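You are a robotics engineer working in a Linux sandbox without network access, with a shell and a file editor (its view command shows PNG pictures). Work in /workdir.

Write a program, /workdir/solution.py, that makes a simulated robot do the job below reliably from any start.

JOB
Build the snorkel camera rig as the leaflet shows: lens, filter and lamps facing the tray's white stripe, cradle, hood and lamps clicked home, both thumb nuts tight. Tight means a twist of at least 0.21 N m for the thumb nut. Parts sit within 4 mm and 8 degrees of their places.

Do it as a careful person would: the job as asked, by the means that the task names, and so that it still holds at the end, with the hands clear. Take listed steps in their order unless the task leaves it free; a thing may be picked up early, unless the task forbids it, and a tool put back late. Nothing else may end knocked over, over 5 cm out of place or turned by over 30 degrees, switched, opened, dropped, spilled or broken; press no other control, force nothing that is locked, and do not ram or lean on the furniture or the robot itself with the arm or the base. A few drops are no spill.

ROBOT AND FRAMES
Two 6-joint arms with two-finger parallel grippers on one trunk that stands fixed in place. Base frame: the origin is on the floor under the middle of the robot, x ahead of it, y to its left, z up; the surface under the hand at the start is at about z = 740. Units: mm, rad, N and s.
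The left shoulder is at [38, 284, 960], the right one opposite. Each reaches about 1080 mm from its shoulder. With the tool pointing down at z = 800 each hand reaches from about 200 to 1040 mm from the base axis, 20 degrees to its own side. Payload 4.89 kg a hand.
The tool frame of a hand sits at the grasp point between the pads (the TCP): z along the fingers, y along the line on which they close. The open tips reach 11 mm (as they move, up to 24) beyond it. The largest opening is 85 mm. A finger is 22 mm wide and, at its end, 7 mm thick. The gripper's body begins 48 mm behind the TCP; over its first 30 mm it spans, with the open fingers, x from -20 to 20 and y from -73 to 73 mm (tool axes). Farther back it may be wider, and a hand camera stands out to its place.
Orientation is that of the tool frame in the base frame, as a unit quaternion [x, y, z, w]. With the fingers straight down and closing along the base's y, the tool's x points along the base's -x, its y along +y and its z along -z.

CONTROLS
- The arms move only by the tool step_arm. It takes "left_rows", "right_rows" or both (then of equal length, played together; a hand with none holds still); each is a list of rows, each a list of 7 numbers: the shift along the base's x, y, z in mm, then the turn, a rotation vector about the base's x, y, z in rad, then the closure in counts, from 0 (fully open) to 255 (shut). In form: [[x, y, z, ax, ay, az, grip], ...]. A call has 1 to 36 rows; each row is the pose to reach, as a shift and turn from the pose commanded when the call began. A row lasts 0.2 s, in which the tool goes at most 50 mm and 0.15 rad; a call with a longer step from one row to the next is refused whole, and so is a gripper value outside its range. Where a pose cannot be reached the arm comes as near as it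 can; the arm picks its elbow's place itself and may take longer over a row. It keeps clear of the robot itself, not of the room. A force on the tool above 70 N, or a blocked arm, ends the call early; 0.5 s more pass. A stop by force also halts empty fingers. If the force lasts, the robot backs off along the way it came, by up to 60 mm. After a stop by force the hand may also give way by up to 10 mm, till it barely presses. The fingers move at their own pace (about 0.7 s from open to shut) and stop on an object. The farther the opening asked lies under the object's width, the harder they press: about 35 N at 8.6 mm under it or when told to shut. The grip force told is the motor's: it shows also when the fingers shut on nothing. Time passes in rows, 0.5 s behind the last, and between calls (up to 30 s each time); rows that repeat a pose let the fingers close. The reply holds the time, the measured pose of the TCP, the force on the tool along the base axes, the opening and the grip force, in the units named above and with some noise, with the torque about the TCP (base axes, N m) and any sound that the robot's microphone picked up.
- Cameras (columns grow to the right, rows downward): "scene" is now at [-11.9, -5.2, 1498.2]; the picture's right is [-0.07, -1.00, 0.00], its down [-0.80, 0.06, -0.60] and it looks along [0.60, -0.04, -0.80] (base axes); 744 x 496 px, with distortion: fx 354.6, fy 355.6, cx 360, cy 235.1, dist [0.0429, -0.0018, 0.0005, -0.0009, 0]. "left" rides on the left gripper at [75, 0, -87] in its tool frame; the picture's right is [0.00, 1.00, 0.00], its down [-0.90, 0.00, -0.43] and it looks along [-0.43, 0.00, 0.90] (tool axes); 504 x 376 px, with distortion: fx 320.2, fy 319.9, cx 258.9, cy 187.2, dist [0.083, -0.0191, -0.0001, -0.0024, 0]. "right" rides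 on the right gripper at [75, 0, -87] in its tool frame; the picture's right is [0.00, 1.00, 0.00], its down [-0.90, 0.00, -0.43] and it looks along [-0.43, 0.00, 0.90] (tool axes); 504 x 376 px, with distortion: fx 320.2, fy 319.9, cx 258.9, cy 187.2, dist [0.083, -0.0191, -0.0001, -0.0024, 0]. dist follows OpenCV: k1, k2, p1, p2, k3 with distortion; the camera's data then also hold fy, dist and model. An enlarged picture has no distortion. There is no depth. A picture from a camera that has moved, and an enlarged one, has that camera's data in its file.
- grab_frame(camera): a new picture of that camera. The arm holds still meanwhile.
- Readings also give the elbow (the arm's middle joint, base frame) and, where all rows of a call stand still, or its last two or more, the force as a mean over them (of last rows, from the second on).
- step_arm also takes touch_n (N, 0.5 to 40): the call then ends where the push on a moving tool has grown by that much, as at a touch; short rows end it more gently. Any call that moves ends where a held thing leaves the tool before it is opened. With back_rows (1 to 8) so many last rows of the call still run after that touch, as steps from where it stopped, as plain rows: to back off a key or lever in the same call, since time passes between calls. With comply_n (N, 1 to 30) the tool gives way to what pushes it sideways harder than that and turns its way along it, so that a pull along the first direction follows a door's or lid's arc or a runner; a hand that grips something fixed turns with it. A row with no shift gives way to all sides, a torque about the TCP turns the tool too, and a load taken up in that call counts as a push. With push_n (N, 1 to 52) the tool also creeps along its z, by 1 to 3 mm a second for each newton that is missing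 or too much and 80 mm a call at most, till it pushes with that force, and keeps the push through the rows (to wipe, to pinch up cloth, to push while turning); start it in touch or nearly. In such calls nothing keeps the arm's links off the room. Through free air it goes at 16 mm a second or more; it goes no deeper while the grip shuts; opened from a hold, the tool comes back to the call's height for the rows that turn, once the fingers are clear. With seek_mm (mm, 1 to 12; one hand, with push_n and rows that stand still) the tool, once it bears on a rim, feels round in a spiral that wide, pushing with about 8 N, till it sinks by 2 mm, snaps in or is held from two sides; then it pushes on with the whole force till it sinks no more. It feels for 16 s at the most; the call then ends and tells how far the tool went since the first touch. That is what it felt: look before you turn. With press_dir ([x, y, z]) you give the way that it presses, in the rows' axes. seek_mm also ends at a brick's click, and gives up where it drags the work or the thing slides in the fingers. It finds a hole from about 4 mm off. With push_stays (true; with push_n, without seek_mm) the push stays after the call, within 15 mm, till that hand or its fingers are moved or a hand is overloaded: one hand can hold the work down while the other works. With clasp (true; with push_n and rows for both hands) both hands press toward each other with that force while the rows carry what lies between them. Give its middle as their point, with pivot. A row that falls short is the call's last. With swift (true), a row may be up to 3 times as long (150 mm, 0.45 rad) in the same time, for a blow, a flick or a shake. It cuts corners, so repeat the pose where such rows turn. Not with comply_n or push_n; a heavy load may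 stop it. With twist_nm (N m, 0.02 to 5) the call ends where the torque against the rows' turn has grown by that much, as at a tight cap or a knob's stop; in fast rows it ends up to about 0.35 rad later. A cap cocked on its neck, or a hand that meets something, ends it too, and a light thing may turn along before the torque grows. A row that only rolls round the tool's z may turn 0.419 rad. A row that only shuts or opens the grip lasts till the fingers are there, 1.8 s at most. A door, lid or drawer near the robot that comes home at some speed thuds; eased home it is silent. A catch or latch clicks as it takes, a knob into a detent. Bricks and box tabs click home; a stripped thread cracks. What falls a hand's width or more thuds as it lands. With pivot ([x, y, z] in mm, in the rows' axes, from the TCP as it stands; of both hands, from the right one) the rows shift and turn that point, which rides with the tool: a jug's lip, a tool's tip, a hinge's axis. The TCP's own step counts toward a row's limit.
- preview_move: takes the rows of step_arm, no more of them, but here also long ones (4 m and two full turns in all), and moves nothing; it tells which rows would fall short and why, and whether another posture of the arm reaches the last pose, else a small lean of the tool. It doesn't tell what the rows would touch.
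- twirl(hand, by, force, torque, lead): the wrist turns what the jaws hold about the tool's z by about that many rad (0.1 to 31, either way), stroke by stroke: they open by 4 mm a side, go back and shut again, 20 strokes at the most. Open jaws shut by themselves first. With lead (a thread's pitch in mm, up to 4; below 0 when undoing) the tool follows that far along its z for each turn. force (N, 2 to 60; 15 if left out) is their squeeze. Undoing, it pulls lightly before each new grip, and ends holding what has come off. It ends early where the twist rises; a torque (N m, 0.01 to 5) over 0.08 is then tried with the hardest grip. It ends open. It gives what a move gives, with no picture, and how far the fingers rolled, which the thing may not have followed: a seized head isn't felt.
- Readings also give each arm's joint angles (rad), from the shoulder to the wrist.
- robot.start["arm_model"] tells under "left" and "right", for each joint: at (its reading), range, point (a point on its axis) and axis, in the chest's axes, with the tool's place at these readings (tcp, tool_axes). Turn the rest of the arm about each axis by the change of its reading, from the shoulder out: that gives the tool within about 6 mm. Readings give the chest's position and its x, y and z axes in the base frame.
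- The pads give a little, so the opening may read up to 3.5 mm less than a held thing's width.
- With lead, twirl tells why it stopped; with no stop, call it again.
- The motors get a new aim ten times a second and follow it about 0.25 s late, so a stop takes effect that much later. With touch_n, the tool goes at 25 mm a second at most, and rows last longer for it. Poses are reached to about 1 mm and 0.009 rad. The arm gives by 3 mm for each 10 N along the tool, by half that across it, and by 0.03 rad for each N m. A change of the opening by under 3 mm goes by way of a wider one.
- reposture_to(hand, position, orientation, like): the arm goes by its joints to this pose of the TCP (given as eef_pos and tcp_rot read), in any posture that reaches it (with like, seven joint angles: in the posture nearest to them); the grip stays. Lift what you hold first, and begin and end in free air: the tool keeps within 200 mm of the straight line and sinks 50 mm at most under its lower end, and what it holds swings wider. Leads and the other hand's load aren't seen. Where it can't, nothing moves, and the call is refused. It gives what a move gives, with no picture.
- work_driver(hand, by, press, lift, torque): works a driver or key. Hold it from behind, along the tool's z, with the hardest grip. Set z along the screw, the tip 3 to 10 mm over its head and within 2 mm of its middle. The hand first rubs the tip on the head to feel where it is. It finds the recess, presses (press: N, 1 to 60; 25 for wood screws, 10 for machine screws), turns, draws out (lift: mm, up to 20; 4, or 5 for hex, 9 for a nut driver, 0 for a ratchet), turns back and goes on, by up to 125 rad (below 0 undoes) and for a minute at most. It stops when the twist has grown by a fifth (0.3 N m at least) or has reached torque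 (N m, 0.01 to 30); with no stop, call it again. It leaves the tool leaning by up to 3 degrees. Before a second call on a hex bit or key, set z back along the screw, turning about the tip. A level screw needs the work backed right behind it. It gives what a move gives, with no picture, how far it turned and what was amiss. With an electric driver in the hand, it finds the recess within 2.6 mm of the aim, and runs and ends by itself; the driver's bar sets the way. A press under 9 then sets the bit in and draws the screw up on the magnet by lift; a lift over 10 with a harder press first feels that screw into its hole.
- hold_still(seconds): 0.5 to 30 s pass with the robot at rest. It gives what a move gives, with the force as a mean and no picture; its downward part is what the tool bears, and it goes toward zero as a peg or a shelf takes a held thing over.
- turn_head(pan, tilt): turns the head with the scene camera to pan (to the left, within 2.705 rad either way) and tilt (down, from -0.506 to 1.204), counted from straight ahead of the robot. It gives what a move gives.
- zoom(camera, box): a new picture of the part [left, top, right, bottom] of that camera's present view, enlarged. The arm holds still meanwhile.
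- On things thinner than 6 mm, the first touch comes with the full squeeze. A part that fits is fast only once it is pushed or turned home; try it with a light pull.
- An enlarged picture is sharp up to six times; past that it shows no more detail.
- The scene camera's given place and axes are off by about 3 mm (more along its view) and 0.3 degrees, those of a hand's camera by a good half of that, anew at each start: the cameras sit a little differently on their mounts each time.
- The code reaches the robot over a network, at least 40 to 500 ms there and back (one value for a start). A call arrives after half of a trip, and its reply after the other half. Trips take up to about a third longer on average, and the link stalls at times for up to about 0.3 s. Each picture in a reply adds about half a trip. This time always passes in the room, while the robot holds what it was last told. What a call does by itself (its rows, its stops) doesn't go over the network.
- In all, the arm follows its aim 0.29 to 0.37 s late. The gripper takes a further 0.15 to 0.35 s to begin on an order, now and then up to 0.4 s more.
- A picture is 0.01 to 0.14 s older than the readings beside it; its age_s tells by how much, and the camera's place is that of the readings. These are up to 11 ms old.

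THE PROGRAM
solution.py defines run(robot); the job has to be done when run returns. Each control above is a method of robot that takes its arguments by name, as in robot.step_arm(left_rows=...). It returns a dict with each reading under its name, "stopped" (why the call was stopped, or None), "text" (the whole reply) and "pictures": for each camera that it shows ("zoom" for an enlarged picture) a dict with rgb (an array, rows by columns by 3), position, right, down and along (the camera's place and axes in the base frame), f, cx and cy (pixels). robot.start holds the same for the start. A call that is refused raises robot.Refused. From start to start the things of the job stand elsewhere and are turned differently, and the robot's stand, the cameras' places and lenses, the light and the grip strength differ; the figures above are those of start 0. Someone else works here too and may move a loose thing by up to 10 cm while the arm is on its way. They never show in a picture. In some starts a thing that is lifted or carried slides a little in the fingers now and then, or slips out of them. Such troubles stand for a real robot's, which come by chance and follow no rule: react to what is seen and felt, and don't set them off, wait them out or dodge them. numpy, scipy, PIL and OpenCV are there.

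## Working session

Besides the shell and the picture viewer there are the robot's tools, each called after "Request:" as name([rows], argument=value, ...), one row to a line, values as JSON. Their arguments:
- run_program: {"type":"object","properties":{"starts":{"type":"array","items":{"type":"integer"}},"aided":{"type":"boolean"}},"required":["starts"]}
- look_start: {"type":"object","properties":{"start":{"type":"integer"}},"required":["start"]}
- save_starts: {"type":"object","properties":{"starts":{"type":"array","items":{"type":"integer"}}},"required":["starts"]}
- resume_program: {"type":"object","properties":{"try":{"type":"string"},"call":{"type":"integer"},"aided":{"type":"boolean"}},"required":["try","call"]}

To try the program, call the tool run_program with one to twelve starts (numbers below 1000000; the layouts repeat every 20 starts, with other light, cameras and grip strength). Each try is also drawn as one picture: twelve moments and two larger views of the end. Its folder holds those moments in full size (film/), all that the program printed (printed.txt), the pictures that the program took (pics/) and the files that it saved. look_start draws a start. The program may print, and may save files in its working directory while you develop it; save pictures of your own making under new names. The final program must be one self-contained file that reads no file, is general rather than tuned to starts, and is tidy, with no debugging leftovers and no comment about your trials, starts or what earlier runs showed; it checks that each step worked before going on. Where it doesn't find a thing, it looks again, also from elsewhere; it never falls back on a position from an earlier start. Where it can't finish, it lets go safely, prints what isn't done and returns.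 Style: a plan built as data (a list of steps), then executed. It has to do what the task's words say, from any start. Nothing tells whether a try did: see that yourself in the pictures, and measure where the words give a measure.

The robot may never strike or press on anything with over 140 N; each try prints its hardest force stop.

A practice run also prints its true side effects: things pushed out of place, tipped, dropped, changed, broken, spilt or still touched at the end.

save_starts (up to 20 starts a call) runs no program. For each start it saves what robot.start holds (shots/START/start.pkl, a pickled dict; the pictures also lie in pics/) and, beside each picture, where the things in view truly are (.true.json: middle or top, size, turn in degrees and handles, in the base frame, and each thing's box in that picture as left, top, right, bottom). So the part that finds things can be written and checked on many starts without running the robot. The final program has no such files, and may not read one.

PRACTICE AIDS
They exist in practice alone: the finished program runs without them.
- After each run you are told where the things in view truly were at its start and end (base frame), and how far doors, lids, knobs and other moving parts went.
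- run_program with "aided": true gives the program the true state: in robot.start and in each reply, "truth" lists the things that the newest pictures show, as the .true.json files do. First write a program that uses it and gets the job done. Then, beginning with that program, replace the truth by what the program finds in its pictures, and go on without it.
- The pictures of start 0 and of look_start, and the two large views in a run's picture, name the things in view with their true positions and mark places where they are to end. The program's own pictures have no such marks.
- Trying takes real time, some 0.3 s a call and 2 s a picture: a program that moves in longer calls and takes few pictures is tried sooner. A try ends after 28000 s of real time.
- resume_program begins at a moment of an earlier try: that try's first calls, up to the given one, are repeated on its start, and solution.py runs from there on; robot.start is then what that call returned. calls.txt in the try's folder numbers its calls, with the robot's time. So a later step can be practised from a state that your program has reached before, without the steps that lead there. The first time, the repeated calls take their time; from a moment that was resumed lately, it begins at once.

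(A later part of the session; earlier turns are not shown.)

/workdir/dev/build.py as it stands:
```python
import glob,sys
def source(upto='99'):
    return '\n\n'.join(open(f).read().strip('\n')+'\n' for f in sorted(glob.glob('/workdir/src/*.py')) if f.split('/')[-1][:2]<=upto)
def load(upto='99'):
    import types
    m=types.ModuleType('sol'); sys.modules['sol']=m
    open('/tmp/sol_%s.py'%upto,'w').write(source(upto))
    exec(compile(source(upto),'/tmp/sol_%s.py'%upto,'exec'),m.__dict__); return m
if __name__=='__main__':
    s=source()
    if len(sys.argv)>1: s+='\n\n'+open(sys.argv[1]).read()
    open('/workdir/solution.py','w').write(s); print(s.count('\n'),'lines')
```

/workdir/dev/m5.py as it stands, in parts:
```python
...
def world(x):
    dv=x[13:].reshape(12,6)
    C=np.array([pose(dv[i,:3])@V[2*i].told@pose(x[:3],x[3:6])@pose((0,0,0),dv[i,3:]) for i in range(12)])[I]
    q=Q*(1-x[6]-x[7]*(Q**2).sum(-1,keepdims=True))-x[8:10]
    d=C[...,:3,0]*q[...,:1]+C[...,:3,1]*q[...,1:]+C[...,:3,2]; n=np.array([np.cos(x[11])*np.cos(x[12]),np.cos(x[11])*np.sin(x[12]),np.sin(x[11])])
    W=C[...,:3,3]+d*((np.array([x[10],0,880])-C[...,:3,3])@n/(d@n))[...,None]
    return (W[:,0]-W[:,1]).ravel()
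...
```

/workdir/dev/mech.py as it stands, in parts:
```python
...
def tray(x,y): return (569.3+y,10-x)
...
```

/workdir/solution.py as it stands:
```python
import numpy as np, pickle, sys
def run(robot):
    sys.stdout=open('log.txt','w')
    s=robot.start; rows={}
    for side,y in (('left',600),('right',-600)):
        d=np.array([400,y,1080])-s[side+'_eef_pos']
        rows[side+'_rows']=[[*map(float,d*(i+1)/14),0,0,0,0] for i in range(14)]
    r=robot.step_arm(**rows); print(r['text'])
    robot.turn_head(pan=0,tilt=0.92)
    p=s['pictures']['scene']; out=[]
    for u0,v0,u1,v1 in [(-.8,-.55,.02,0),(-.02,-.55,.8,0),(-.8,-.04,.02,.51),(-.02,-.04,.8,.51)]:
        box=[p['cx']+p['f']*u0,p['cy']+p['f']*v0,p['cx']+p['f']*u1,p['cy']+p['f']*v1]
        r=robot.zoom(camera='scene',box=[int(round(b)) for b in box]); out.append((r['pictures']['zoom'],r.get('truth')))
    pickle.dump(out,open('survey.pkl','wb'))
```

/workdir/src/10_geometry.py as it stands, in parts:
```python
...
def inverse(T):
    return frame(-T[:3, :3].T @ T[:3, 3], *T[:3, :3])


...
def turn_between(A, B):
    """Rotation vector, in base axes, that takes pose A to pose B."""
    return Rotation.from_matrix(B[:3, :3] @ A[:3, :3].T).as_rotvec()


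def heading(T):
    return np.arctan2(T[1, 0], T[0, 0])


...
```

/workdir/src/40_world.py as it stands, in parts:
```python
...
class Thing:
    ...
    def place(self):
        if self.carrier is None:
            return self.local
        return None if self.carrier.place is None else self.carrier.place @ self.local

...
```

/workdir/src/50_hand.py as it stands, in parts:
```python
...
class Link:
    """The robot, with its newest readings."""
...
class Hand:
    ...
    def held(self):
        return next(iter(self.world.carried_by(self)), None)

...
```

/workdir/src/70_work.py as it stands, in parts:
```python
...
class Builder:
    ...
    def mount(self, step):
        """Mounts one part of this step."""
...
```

```bash
cd /workdir
cat > dev/extra.py <<'E'
import sys as _sys, pickle as _pickle, time as _time, traceback as _tb
_log = open('log.txt', 'w'); _B = []; _n = [0]; _print = print
def _say(*a): _print(*a, file=_log, flush=True)
def print(*a): _say('###', *a); _print(*a) if not str(a[0]).startswith('done') else None
def _r(v, n=1): return np.round(np.asarray(v, float), n).tolist()
_call = Link.call
def _call2(self, control, **k):
    r = _call(self, control, **k); _n[0] += 1
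    if control in ('step_arm', 'twirl', 'hold_still'):
        s = k.get('hand') or ('left' if 'left_rows' in k else 'right'); h = [x for x in _B[0].hands if x.side == s][0]
        o = {a: b for a, b in k.items() if not a.endswith('rows') and a not in ('press_dir', 'hand')}
        ex = {a: b for a, b in r.items() if a in ('heard', 'fingers rolled', 'strokes') or 'first touch' in a}
        t = _B[0].world.tray.place; part = ''
        if h.held and t is not None: part = '%s@%s' % (h.held.kind, _r((inverse(t) @ h.held.place)[:3, 3], 2))
        _say('  %d %.0fs %s n%d' % (_n[0], r['clock'], s[0], len(k.get(s + '_rows', []))), _r(r[s + '_eef_pos']), 'F', _r(r[s + '_ft_force'], 0), 'w', r[s + '_gripper_width'], part, o or '', (r['stopped'] or '')[:110].replace('the force on the tool changed by as much as was asked; the commanded pose now lies on the row', 'TOUCH'), ex or '')
    return r
Link.call = _call2
_look = Hand.look; _why = ['']
def _look2(self, points=None):
    v = _look(self, points); W = self.world
    st = [(t.kind, t.place, getattr(t.carrier, 'kind', getattr(t.carrier, 'side', None))) for t in W.things]
    _pickle.dump(dict(why=_why[0], side=self.side, rgb=v.rgb.astype(np.uint8), f=v.f, centre=v.centre, told=v.told, mount=self.mount, tool=self.place, width=self.width, things=st, level=W.level, outline=W.outline, truth=self.link.readings.get('truth')), open('v%04d.pkl' % _n[0], 'wb'))
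    _say('  %d look %s bias' % (_n[0], _why[0]), _r(self.bias)); return v
Hand.look = _look2
_settle = settle; _quiet = [0]
def settle(view, shape, T, sigma, spreads, about=None):
    P, f = _settle(view, shape, T, sigma, spreads, about)
    if not _quiet[0]:
        A = T if about is None else about
        _say('     settle', [k for k, s in SHAPES.items() if s is shape], 'd', _r(A[:3, :3].T @ (P - T)[:3, 3], 2), _r(A[:3, :3].T @ turn_between(T, P), 3), 'share %.2f' % f, 's', sigma[0])
    return P, f
def _wrap(cls, name, quiet=0):
    f = getattr(cls, name)
    def g(self, *a, **k):
        d = [getattr(x, 'kind', getattr(x, 'side', '')) for x in a if isinstance(x, (Thing, Hand, Step))]
        _why[0] = name; _quiet[0] += quiet
        if cls is not Colours: _say('>', name, *d, *['%s tilt %.0f effort %.1f' % (x.hand.side, np.degrees(np.arcsin(x.grasp.tool[2, 0])), x.effort) for x in a if isinstance(x, Choice)])
        try: r = f(self, *a, **k)
        finally: _quiet[0] -= quiet
        if name == 'survey': _say('   ', [(t.kind, None if t.place is None else _r([*t.place[:3, 3], np.degrees(heading(t.place))], 0)) for t in self.world.things])
        if name == 'calibrate': _say('   ', [_r(h.mount[:3, 3], 2) + _r(turn_between(np.eye(4), h.mount), 4) for h in self.hands], _r(self.world.tray.place[:3, 3], 2))
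        if name == 'locate': _say('    at', _r([*a[1].place[:3, 3], np.degrees(heading(a[1].place))]))
        return r
    setattr(cls, name, g)
for _m in 'survey sweep locate study calibrate measure_tray is_seated measure_hold'.split(): _wrap(Sight, _m)
for _m in 'pick relay set_down seat recover withdraw'.split(): _wrap(Builder, _m)
_wrap(Colours, 'judge', 1)
_init = Builder.__init__
def _init2(self, robot): _init(self, robot); _B.append(self)
Builder.__init__ = _init2
_run = run
def run(robot):
    t = _time.time()
    try: _run(robot)
    except BaseException: _say(_tb.format_exc()); raise
    finally: _say('real %.0f s' % (_time.time() - t))
E
python dev/build.py dev/extra.py; df -h /workdir | tail -1; export OMP_NUM_THREADS=1 OPENBLAS_NUM_THREADS=1; (timeout 2500 python dev/fake.py "range(2,20)" q > /tmp/fake.txt 2>&1 &)
```

```text
1625 lines
/dev/vda        252G  1.8G   80G   3% /
```

Request:
run_program(starts=[0,1,2,3], aided=true)

```text
start 0: the program ran to its end; ended at 981 s after 555 calls; force stops 0; side effects: none; picture: runs/018_start0/film.png
truly, at the start (base frame, mm): camera tray middle [569.0, 10.0, 822.0], turned -90.0 degrees; snorkel camera middle [882.0, 264.0, 761.0], turned -18.0 degrees; anti-fog insert middle [663.0, 387.0, 766.0], turned -107.0 degrees; dive filter middle [626.0, 398.0, 775.0], turned -107.0 degrees; bridge bar middle [691.0, -87.0, 745.0], turned -88.0 degrees; trim weight middle [416.0, -406.0, 746.0], turned -162.0 degrees; hand grip middle [772.0, -408.0, 776.0], turned 144.0 degrees; foam float middle [484.0, -263.0, 754.0], turned -165.0 degrees; trim weight middle [359.0, -12.0, 746.0], turned 68.0 degrees; hand grip middle [546.0, -232.0, 776.0], turned -2.0 degrees; foam float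 middle [696.0, -317.0, 754.0], turned 93.0 degrees; housing cradle middle [621.0, 223.0, 752.0], turned -148.0 degrees; housing hood middle [435.0, 108.0, 771.0], turned -44.0 degrees; thumb nut middle [461.0, -189.0, 747.0], turned -73.0 degrees; dive lamp middle [751.0, -238.0, 761.0], turned 163.0 degrees; thumb nut middle [613.0, -257.0, 747.0], turned 23.0 degrees
truly, at the end (base frame, mm): camera tray middle [564.0, 9.0, 822.0], turned -92.0 degrees; snorkel camera middle [590.0, 269.0, 761.0], turned 88.0 degrees; anti-fog insert middle [663.0, 387.0, 766.0], turned -107.0 degrees; dive filter middle [626.0, 398.0, 775.0], turned -107.0 degrees; bridge bar middle [691.0, -87.0, 745.0], turned -88.0 degrees; trim weight middle [416.0, -406.0, 746.0], turned -162.0 degrees; hand grip middle [772.0, -408.0, 776.0], turned 144.0 degrees; foam float middle [484.0, -263.0, 754.0], turned -165.0 degrees; trim weight middle [359.0, -12.0, 746.0], turned 68.0 degrees; hand grip middle [546.0, -232.0, 776.0], turned -2.0 degrees; foam float middle [696.0, -317.0, 754.0], turned 93.0 degrees; housing cradle middle [564.0, 9.0, 766.0], turned -92.0 degrees; housing hood middle [435.0, 108.0, 771.0], turned -44.0 degrees; thumb nut middle [461.0, -189.0, 747.0], turned -73.0 degrees; dive lamp middle [751.0, -238.0, 761.0], turned 163.0 degrees; thumb nut middle [613.0, -257.0, 747.0], turned 23.0 degrees
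camera: the camera does not go onto its seat
camera: the camera does not go onto its seat
camera: the camera is not where it was
camera: the camera does not go onto its seat
camera: the camera does not go onto its seat
camera: the camera does not go onto its seat
camera: the camera is not where it was
camera: the camera is not where it was
camera: the camera does not go onto its seat
camera: the camera does not go onto its seat
camera: the camera is not where it was
camera: the camera does not go onto its seat
stopped: giving up on the camera. Not done: camera, insert, hood, filter, weight, grip, bar, float, nut, lamp

start 1: the program ran to its end; ended at 670 s after 375 calls; force stops 0; side effects: none; picture: runs/018_start1/film.png
truly, at the start (base frame, mm): camera tray middle [698.0, 128.0, 822.0], turned 80.0 degrees; snorkel camera middle [839.0, 426.0, 761.0], turned -147.0 degrees; anti-fog insert middle [739.0, 445.0, 766.0], turned -101.0 degrees; dive filter middle [701.0, 452.0, 775.0], turned -101.0 degrees; bridge bar middle [811.0, 53.0, 745.0], turned -94.0 degrees; trim weight middle [575.0, 120.0, 746.0], turned 105.0 degrees; hand grip middle [677.0, -182.0, 776.0], turned -162.0 degrees; foam float middle [478.0, 92.0, 754.0], turned -55.0 degrees; trim weight middle [739.0, -232.0, 746.0], turned -22.0 degrees; hand grip middle [877.0, -233.0, 776.0], turned -36.0 degrees; foam float middle [594.0, -407.0, 754.0], turned 49.0 degrees; housing cradle middle [462.0, 232.0, 752.0], turned -143.0 degrees; housing hood middle [599.0, 461.0, 771.0], turned 87.0 degrees; thumb nut middle [631.0, -237.0, 747.0], turned 177.0 degrees; dive lamp middle [794.0, -359.0, 761.0], turned 113.0 degrees; thumb nut middle [709.0, -99.0,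 747.0], turned -121.0 degrees
truly, at the end (base frame, mm): camera tray middle [698.0, 128.0, 822.0], turned 80.0 degrees; snorkel camera middle [696.0, 122.0, 785.0], turned 80.0 degrees; anti-fog insert middle [703.0, 160.0, 784.0], turned 80.0 degrees; dive filter middle [448.0, -105.0, 742.0], turned 126.0 degrees; bridge bar middle [811.0, 53.0, 745.0], turned -94.0 degrees; trim weight middle [575.0, 120.0, 746.0], turned 105.0 degrees; hand grip middle [677.0, -182.0, 776.0], turned -162.0 degrees; foam float middle [478.0, 92.0, 754.0], turned -55.0 degrees; trim weight middle [739.0, -232.0, 746.0], turned -22.0 degrees; hand grip middle [877.0, -233.0, 776.0], turned -36.0 degrees; foam float middle [594.0, -407.0, 754.0], turned 49.0 degrees; housing cradle middle [698.0, 128.0, 766.0], turned 80.0 degrees; housing hood middle [701.0, 127.0, 795.0], turned 80.0 degrees; thumb nut middle [631.0, -237.0, 747.0], turned 177.0 degrees; dive lamp middle [794.0, -359.0, 761.0], turned 113.0 degrees; thumb nut middle [709.0, -99.0, 747.0], turned -121.0 degrees
camera: the left hand did not get to its goal
filter: the left hand can't put the filter there
filter: the filter is not where it was
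filter: the filter has moved
filter: the filter is not where it was
filter: the filter has moved
filter: the filter is not where it was
filter: no filter is to be seen
filter: the filter is not where it was
filter: the filter is not where it was
filter: the filter is not where it was
filter: the filter has moved
filter: the filter is not where it was
stopped: giving up on the filter. Not done: filter, weight, grip, bar, float, nut, lamp

start 2: the program crashed; ended at 113 s after 46 calls; force stops 0; side effects: rig cradle is still touched; picture: runs/018_start2/film.png
truly, at the start (base frame, mm): camera tray middle [590.0, 135.0, 822.0], turned -99.0 degrees; snorkel camera middle [824.0, 306.0, 761.0], turned -80.0 degrees; anti-fog insert middle [787.0, 421.0, 766.0], turned -70.0 degrees; dive filter middle [751.0, 408.0, 775.0], turned -70.0 degrees; bridge bar middle [709.0, 147.0, 745.0], turned 82.0 degrees; trim weight middle [569.0, -153.0, 746.0], turned -103.0 degrees; hand grip middle [476.0, 60.0, 776.0], turned 12.0 degrees; foam float middle [633.0, -297.0, 754.0], turned 142.0 degrees; trim weight middle [506.0, -76.0, 746.0], turned -75.0 degrees; hand grip middle [575.0, -59.0, 776.0], turned -76.0 degrees; foam float middle [734.0, -84.0, 754.0], turned 67.0 degrees; housing cradle middle [591.0, 415.0, 752.0], turned -130.0 degrees; housing hood middle [403.0, 363.0, 771.0], turned 32.0 degrees; thumb nut middle [528.0, -303.0, 747.0], turned 160.0 degrees; dive lamp middle [835.0, -260.0, 761.0], turned 74.0 degrees; thumb nut middle [391.0, -135.0, 747.0], turned 100.0 degrees
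truly, at the end (base frame, mm): camera tray middle [582.0, 85.0, 1000.0], turned -99.0 degrees; snorkel camera middle [824.0, 306.0, 761.0], turned -80.0 degrees; anti-fog insert middle [787.0, 421.0, 766.0], turned -70.0 degrees; dive filter middle [751.0, 408.0, 775.0], turned -70.0 degrees; bridge bar middle [709.0, 147.0, 745.0], turned 82.0 degrees; trim weight middle [569.0, -153.0, 746.0], turned -103.0 degrees; hand grip middle [476.0, 60.0, 776.0], turned 12.0 degrees; foam float middle [633.0, -297.0, 754.0], turned 142.0 degrees; trim weight middle [506.0, -76.0, 746.0], turned -75.0 degrees; hand grip middle [575.0, -59.0, 776.0], turned -76.0 degrees; foam float middle [734.0, -84.0, 754.0], turned 67.0 degrees; housing cradle middle [582.0, 84.0, 944.0], turned -99.0 degrees; housing hood middle [403.0, 363.0, 771.0], turned 32.0 degrees; thumb nut middle [528.0, -303.0, 747.0], turned 160.0 degrees; dive lamp middle [835.0, -260.0, 761.0], turned 74.0 degrees; thumb nut middle [391.0, -135.0, 747.0], turned 100.0 degrees
cradle: the tray is not where it was
Traceback (most recent call last):
  File "solution.py", line 1562, in run
    builder.do(left[0])
    ~~~~~~~~~~^^^^^^^^^
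  File "solution.py", line 1514, in do
    self.recover()
    ~~~~~~~~~~~~^^
  File "solution.py", line 1607, in g
    try: r = f(self, *a, **k)
             ~^^^^^^^^^^^^^^^
  File "solution.py", line 1500, in recover
    self.set_down(hand, self.stopovers(hand.held))
                        ~~~~~~~~~~~~~~^^^^^^^^^^^
  File "solution.py", line 1319, in stopovers
    turns = [0.0] if SAME.get(part.kind) is ALL_ROUND else heading(self.world.tray.place) + np.arange(8) * np.pi / 4
                                                           ~~~~~~~^^^^^^^^^^^^^^^^^^^^^^^
  File "solution.py", line 68, in heading
    return np.arctan2(T[1, 0], T[0, 0])
                      ~^^^^^^
TypeError: 'NoneType' object is not subscriptable

During handling of the above exception, another exception occurred:

Traceback (most recent call last):
  File "solution.py", line 1623, in run
    try: _run(robot)
         ~~~~^^^^^^^
  File "solution.py", line 1567, in run
    builder.withdraw()
    ~~~~~~~~~~~~~~~~^^
  File "solution.py", line 1607, in g
    try: r = f(self, *a, **k)
             ~^^^^^^^^^^^^^^^
  File "solution.py", line 1528, in withdraw
    self.set_down(hand, self.stopovers(hand.held))
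                        ~~~~~~~~~~~~~~^^^^^^^^^^^
  File "solution.py", line 1319, in stopovers
    turns = [0.0] if SAME.get(part.kind) is ALL_ROUND else heading(self.world.tray.place) + np.arange(8) * np.pi / 4
                                                           ~~~~~~~^^^^^^^^^^^^^^^^^^^^^^^
  File "solution.py", line 68, in heading
    return np.arctan2(T[1, 0], T[0, 0])
                      ~^^^^^^
TypeError: 'NoneType' object is not subscriptable

start 3: the program ran to its end; ended at 464 s after 260 calls; force stops 0; side effects: none; picture: runs/018_start3/film.png
truly, at the start (base frame, mm): camera tray middle [651.0, -140.0, 822.0], turned 10.0 degrees; snorkel camera middle [705.0, 13.0, 761.0], turned -88.0 degrees; anti-fog insert middle [738.0, 220.0, 766.0], turned -67.0 degrees; dive filter middle [703.0, 205.0, 775.0], turned -67.0 degrees; bridge bar middle [430.0, 24.0, 745.0], turned -96.0 degrees; trim weight middle [653.0, -341.0, 746.0], turned -87.0 degrees; hand grip middle [587.0, -317.0, 776.0], turned -112.0 degrees; foam float middle [811.0, -364.0, 754.0], turned 137.0 degrees; trim weight middle [727.0, -410.0, 746.0], turned 172.0 degrees; hand grip middle [837.0, -439.0, 776.0], turned 103.0 degrees; foam float middle [777.0, 8.0, 754.0], turned 170.0 degrees; housing cradle middle [531.0, -10.0, 752.0], turned -154.0 degrees; housing hood middle [453.0, 347.0, 771.0], turned 169.0 degrees; thumb nut middle [686.0, -261.0, 747.0], turned 34.0 degrees; dive lamp middle [594.0, -414.0, 761.0], turned 97.0 degrees; thumb nut middle [417.0, -340.0, 747.0], turned 5.0 degrees
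truly, at the end (base frame, mm): camera tray middle [650.0, -140.0, 822.0], turned 10.0 degrees; snorkel camera middle [644.0, -141.0, 785.0], turned 11.0 degrees; anti-fog insert middle [682.0, -136.0, 784.0], turned 10.0 degrees; dive filter middle [703.0, 205.0, 775.0], turned -67.0 degrees; bridge bar middle [430.0, 24.0, 745.0], turned -96.0 degrees; trim weight middle [653.0, -341.0, 746.0], turned -87.0 degrees; hand grip middle [587.0, -317.0, 776.0], turned -112.0 degrees; foam float middle [811.0, -364.0, 754.0], turned 137.0 degrees; trim weight middle [727.0, -410.0, 746.0], turned 172.0 degrees; hand grip middle [837.0, -439.0, 776.0], turned 103.0 degrees; foam float middle [777.0, 8.0, 754.0], turned 170.0 degrees; housing cradle middle [650.0, -140.0, 766.0], turned 10.0 degrees; housing hood middle [651.0, -144.0, 795.0], turned 10.0 degrees; thumb nut middle [686.0, -261.0, 747.0], turned 34.0 degrees; dive lamp middle [594.0, -414.0, 761.0], turned 97.0 degrees; thumb nut middle [417.0, -340.0, 747.0], turned 5.0 degrees
hood: the right hand did not get to its goal
hood: the right hand did not get to its goal
hood: the right hand did not get to its goal
hood: the right hand did not get to its goal
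hood: the right hand did not get to its goal
filter: there is no way to bring the filter to its seat
filter: there is no way to bring the filter to its seat
filter: there is no way to bring the filter to its seat
filter: there is no way to bring the filter to its seat
filter: there is no way to bring the filter to its seat
filter: there is no way to bring the filter to its seat
filter: there is no way to bring the filter to its seat
filter: there is no way to bring the filter to its seat
filter: there is no way to bring the filter to its seat
filter: there is no way to bring the filter to its seat
filter: there is no way to bring the filter to its seat
filter: there is no way to bring the filter to its seat
stopped: giving up on the filter. Not done: filter, weight, grip, bar, float, nut, lamp
```

```bash
cd /workdir; cat /tmp/fake.txt | cut -c1-260; cut -c1-200 runs/018_start2/log.txt | head -90
```

```text
2 lam:r-15/5 RELAY | sim 900 s, 268 calls, cpu 114 s
3  | sim 881 s, 253 calls, cpu 60 s
4 [camera: there is no way to bring the camera to its seat] FAIL giving up on the camera | sim 105 s, 51 calls, cpu 286 s
5  | sim 835 s, 240 calls, cpu 42 s
6  | sim 856 s, 256 calls, cpu 47 s
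7  | sim 869 s, 252 calls, cpu 48 s
8 [bar: there is no way to bring the bar to its seat] FAIL giving up on the bar | sim 356 s, 171 calls, cpu 78 s
9  | sim 850 s, 251 calls, cpu 45 s
10  | sim 882 s, 253 calls, cpu 52 s
11  | sim 852 s, 249 calls, cpu 51 s
12  | sim 872 s, 253 calls, cpu 50 s
13 lam:r-15/5 RELAY | sim 913 s, 276 calls, cpu 68 s
14  | sim 880 s, 260 calls, cpu 48 s
15  | sim 875 s, 251 calls, cpu 52 s
16 [bar: there is no way to bring the bar to its seat] FAIL giving up on the bar | sim 369 s, 175 calls, cpu 77 s
17  | sim 874 s, 255 calls, cpu 51 s
18  | sim 852 s, 243 calls, cpu 51 s
19  | sim 880 s, 260 calls, cpu 47 s
> survey
  1 2s l n6 [399.4, 599.0, 1080.3] F [1.0, 0.0, 0.0] w 85.1    
  2 6s r n14 [400.1, -600.9, 1081.6] F [0.0, 1.0, -0.0] w 85.3    
    [('leaflet', [879.0, 15.0, 740.0, -89.0]), ('tray', [586.0, 140.0, 740.0, -99.0]), ('bar', [703.0, 152.0, 740.0, -98.0]), ('stand', [764.0, 419.0, 740.0, -70.0]), ('hood', [397.0, 368.0, 740.0, 33
> calibrate
  8 31s l n17 [600.6, 165.4, 959.6] F [0.0, -0.0, -0.0] w 85.1    
> locate left tray
  9 look locate bias [0.6, -0.4, 0.0]
     settle ['tray'] d [-0.25, 0.05, 0.0] [0.0, 0.0, -0.0] share 0.73 s 1.0
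    at [590.2, 133.3, 740.0, -99.2]
  10 36s l n15 [461.3, 169.2, 963.9] F [-0.0, 0.0, 0.0] w 85.1    
> locate left tray
  11 look locate bias [0.5, -0.3, -0.1]
     settle ['tray'] d [-0.01, 0.15, 0.0] [0.0, 0.0, -0.0] share 0.74 s 1.0
    at [592.4, 134.0, 740.0, -99.0]
  12 40s l n15 [593.9, 105.0, 959.6] F [-1.0, -0.0, 1.0] w 85.1    
> locate left tray
  13 look locate bias [0.3, -0.6, -0.2]
     settle ['tray'] d [1.15, 0.03, 0.0] [0.0, 0.0, 0.0] share 0.70 s 1.0
    at [590.4, 135.5, 740.0, -99.1]
  14 45s l n14 [398.6, 600.8, 1077.7] F [-0.0, -0.0, 0.0] w 85.1    
  15 50s r n19 [582.5, 162.5, 958.6] F [-0.0, 0.0, 0.0] w 85.3    
> locate right tray
  16 look locate bias [-0.4, -0.3, 1.2]
     settle ['tray'] d [0.02, 0.01, 0.0] [0.0, 0.0, -0.0] share 0.80 s 1.0
    at [588.3, 136.7, 740.0, -99.1]
  17 55s r n15 [479.1, 57.9, 962.2] F [0.0, 0.0, 0.0] w 85.3    
> locate right tray
  18 look locate bias [-0.5, -0.3, 0.8]
     settle ['tray'] d [0.01, -0.03, 0.0] [0.0, 0.0, -0.0] share 0.71 s 1.0
    at [588.7, 132.9, 740.0, -99.0]
  19 60s r n15 [612.7, 116.5, 958.0] F [-0.0, 0.0, -1.0] w 85.3    
> locate right tray
  20 look locate bias [-0.3, -0.0, 0.9]
     settle ['tray'] d [-0.02, -0.02, 0.0] [0.0, 0.0, 0.0] share 0.76 s 1.0
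    at [592.0, 134.6, 740.0, -99.2]
    [[0.31, 0.59, -3.84, 0.0054, -0.0019, 0.0087], [3.54, 0.61, 0.67, -0.0035, -0.008, 0.0077]] [590.17, 134.74, 739.93]
> study cradle
  21 66s r n20 [400.5, -601.0, 1078.7] F [0.0, -1.0, 1.0] w 85.3    
  22 69s l n8 [542.0, 449.4, 863.6] F [0.0, 0.0, -0.0] w 85.1    
> locate left cradle
  23 look locate bias [0.5, -0.3, 0.0]
     settle ['cradle'] d [0.07, 0.07, 0.0] [0.0, 0.0, -0.0] share 0.65 s 1.0
    at [592.2, 414.1, 739.9, -130.1]
> pick cradle left tilt 0 effort 1.5
  24 74s l n13 [592.5, 416.1, 856.5] F [1.0, 0.0, 0.0] w 56.5    
> locate left cradle
  25 look locate bias [0.4, -0.4, -0.2]
     settle ['cradle'] d [-0.02, 0.07, 0.0] [0.0, 0.0, 0.003] share 0.66 s 1.0
    at [591.9, 415.4, 739.9, -130.0]
  26 76s l n2 [591.7, 415.4, 860.3] F [-0.0, -0.0, -0.0] w 56.5    
  27 81s l n9 [591.9, 415.1, 773.7] F [0.0, 0.0, 0.0] w 56.5  {'touch_n': 7}  
  28 83s l n1 [591.9, 415.3, 773.8] F [0.0, 0.0, 0.0] w 39.9    
  29 85s l n5 [590.8, 416.8, 858.9] F [-0.0, -0.0, -1.0] w 39.9 cradle@[-277.93, -45.98, 85.1]   
> seat left cradle
  30 86s l n4 [591.7, 416.2, 987.7] F [0.0, -0.0, -0.0] w 39.9 cradle@[-277.49, -44.99, 213.9]   
  31 89s l n8 [588.5, 133.9, 992.1] F [1.0, 1.0, -0.0] w 39.9 cradle@[1.15, -1.16, 218.3]   
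  32 91s l n4 [591.3, 136.9, 860.6] F [0.0, -1.0, -0.0] w 39.9 cradle@[-2.0, 1.21, 86.8]   
> measure_hold left
  33 look measure_hold bias [0.7, -0.1, -0.1]
     settle ['cradle'] d [-2.53, 0.28, 0.32] [0.005, -0.009, 0.01] share 0.73 s 5
     settle ['cradle'] d [-7.56, 6.44, 0.26] [0.0, -0.004, 0.039] share 0.35 s 5
     settle ['cradle'] d [-12.59, 7.37, -0.05] [0.012, 0.002, 0.026] share 0.60 s 5
  34 93s l n2 [589.7, 134.2, 860.5] F [-0.0, -0.0, -1.0] w 39.9 cradle@[0.57, 0.37, 89.29]   
  35 96s l n14 [589.2, 133.3, 792.5] F [1.0, 1.0, 0.0] w 39.9 cradle@[1.23, -0.04, 21.29] {'touch_n': 5}  
  36 98s l n1 [589.1, 134.5, 793.0] F [-0.0, -0.0, -0.0] w 39.9 cradle@[0.33, -0.32, 21.79]   
  37 99s l n1 [589.2, 135.6, 793.0] F [0.0, 0.0, -0.0] w 39.9 cradle@[-0.77, -0.4, 21.79]   
  38 100s l n1 [590.0, 134.8, 794.0] F [-0.0, 0.0, -1.0] w 39.9 cradle@[-0.05, 0.22, 22.79]   
  39 101s l n6 [590.1, 134.7, 791.0] F [-0.0, 1.0, -0.0] w 39.9 cradle@[-0.07, 0.59, 19.79] {'touch_n': 5} stopped in row 3 (left hand): the force on the tool changed by as much as was asked; the comm
  40 104s l n3 [590.0, 135.1, 788.0] F [-1.0, 0.0, 0.0] w 39.9 cradle@[-0.31, 0.3, 16.79] {'push_n': 6, 'seek_mm': 2.5} stopped in row 3 (left hand): it sank and bears again, or is held from two sides
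  41 105s l n4 [590.0, 135.9, 856.9] F [-1.0, 0.0, -9.0] w 39.9 cradle@[-1.05, 0.13, 85.69]   
> measure_tray left
  42 107s l n4 [582.2, 84.7, 966.4] F [-0.0, -1.0, -9.0] w 39.9 cradle@[50.93, 0.85, 195.19]   
  43 look measure_tray bias [0.3, -0.5, -0.1]
     settle ['tray'] d [-1.17, -0.44, 0.0] [0.0, 0.0, -0.033] share 0.10 s 3.0
> locate left tray
  44 look locate bias [0.3, -0.5, -0.1]
### cradle: the tray is not where it was
> recover
  45 112s l n2 [582.3, 84.9, 966.3] F [-0.0, -0.0, -10.0] w 39.9    
> withdraw
  46 113s l n2 [582.3, 84.9, 966.3] F [1.0, -0.0, -10.0] w 39.9    
Traceback (most recent call last):
  File "solution.py", line 1562, in run
    builder.do(left[0])
    ~~~~~~~~~~^^^^^^^^^
  File "solution.py", line 1514, in do
    self.recover()
    ~~~~~~~~~~~~^^
  File "solution.py", line 1607, in g
```

```bash
cd /workdir && wc -l src/*.py && ls runs | tail -12
```

```text
  226 src/10_geometry.py
   60 src/20_parts.py
   29 src/21_gripper.py
   32 src/22_arm.py
  192 src/30_fit.py
  130 src/31_paint.py
  172 src/40_world.py
   56 src/41_grasps.py
  126 src/50_hand.py
  204 src/60_sight.py
  285 src/70_work.py
   35 src/80_plan.py
 1547 total
016_start8
016_start9
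017_start14
017_start15
017_start16
017_start17
017_start18
017_start19
018_start0
018_start1
018_start2
018_start3
```

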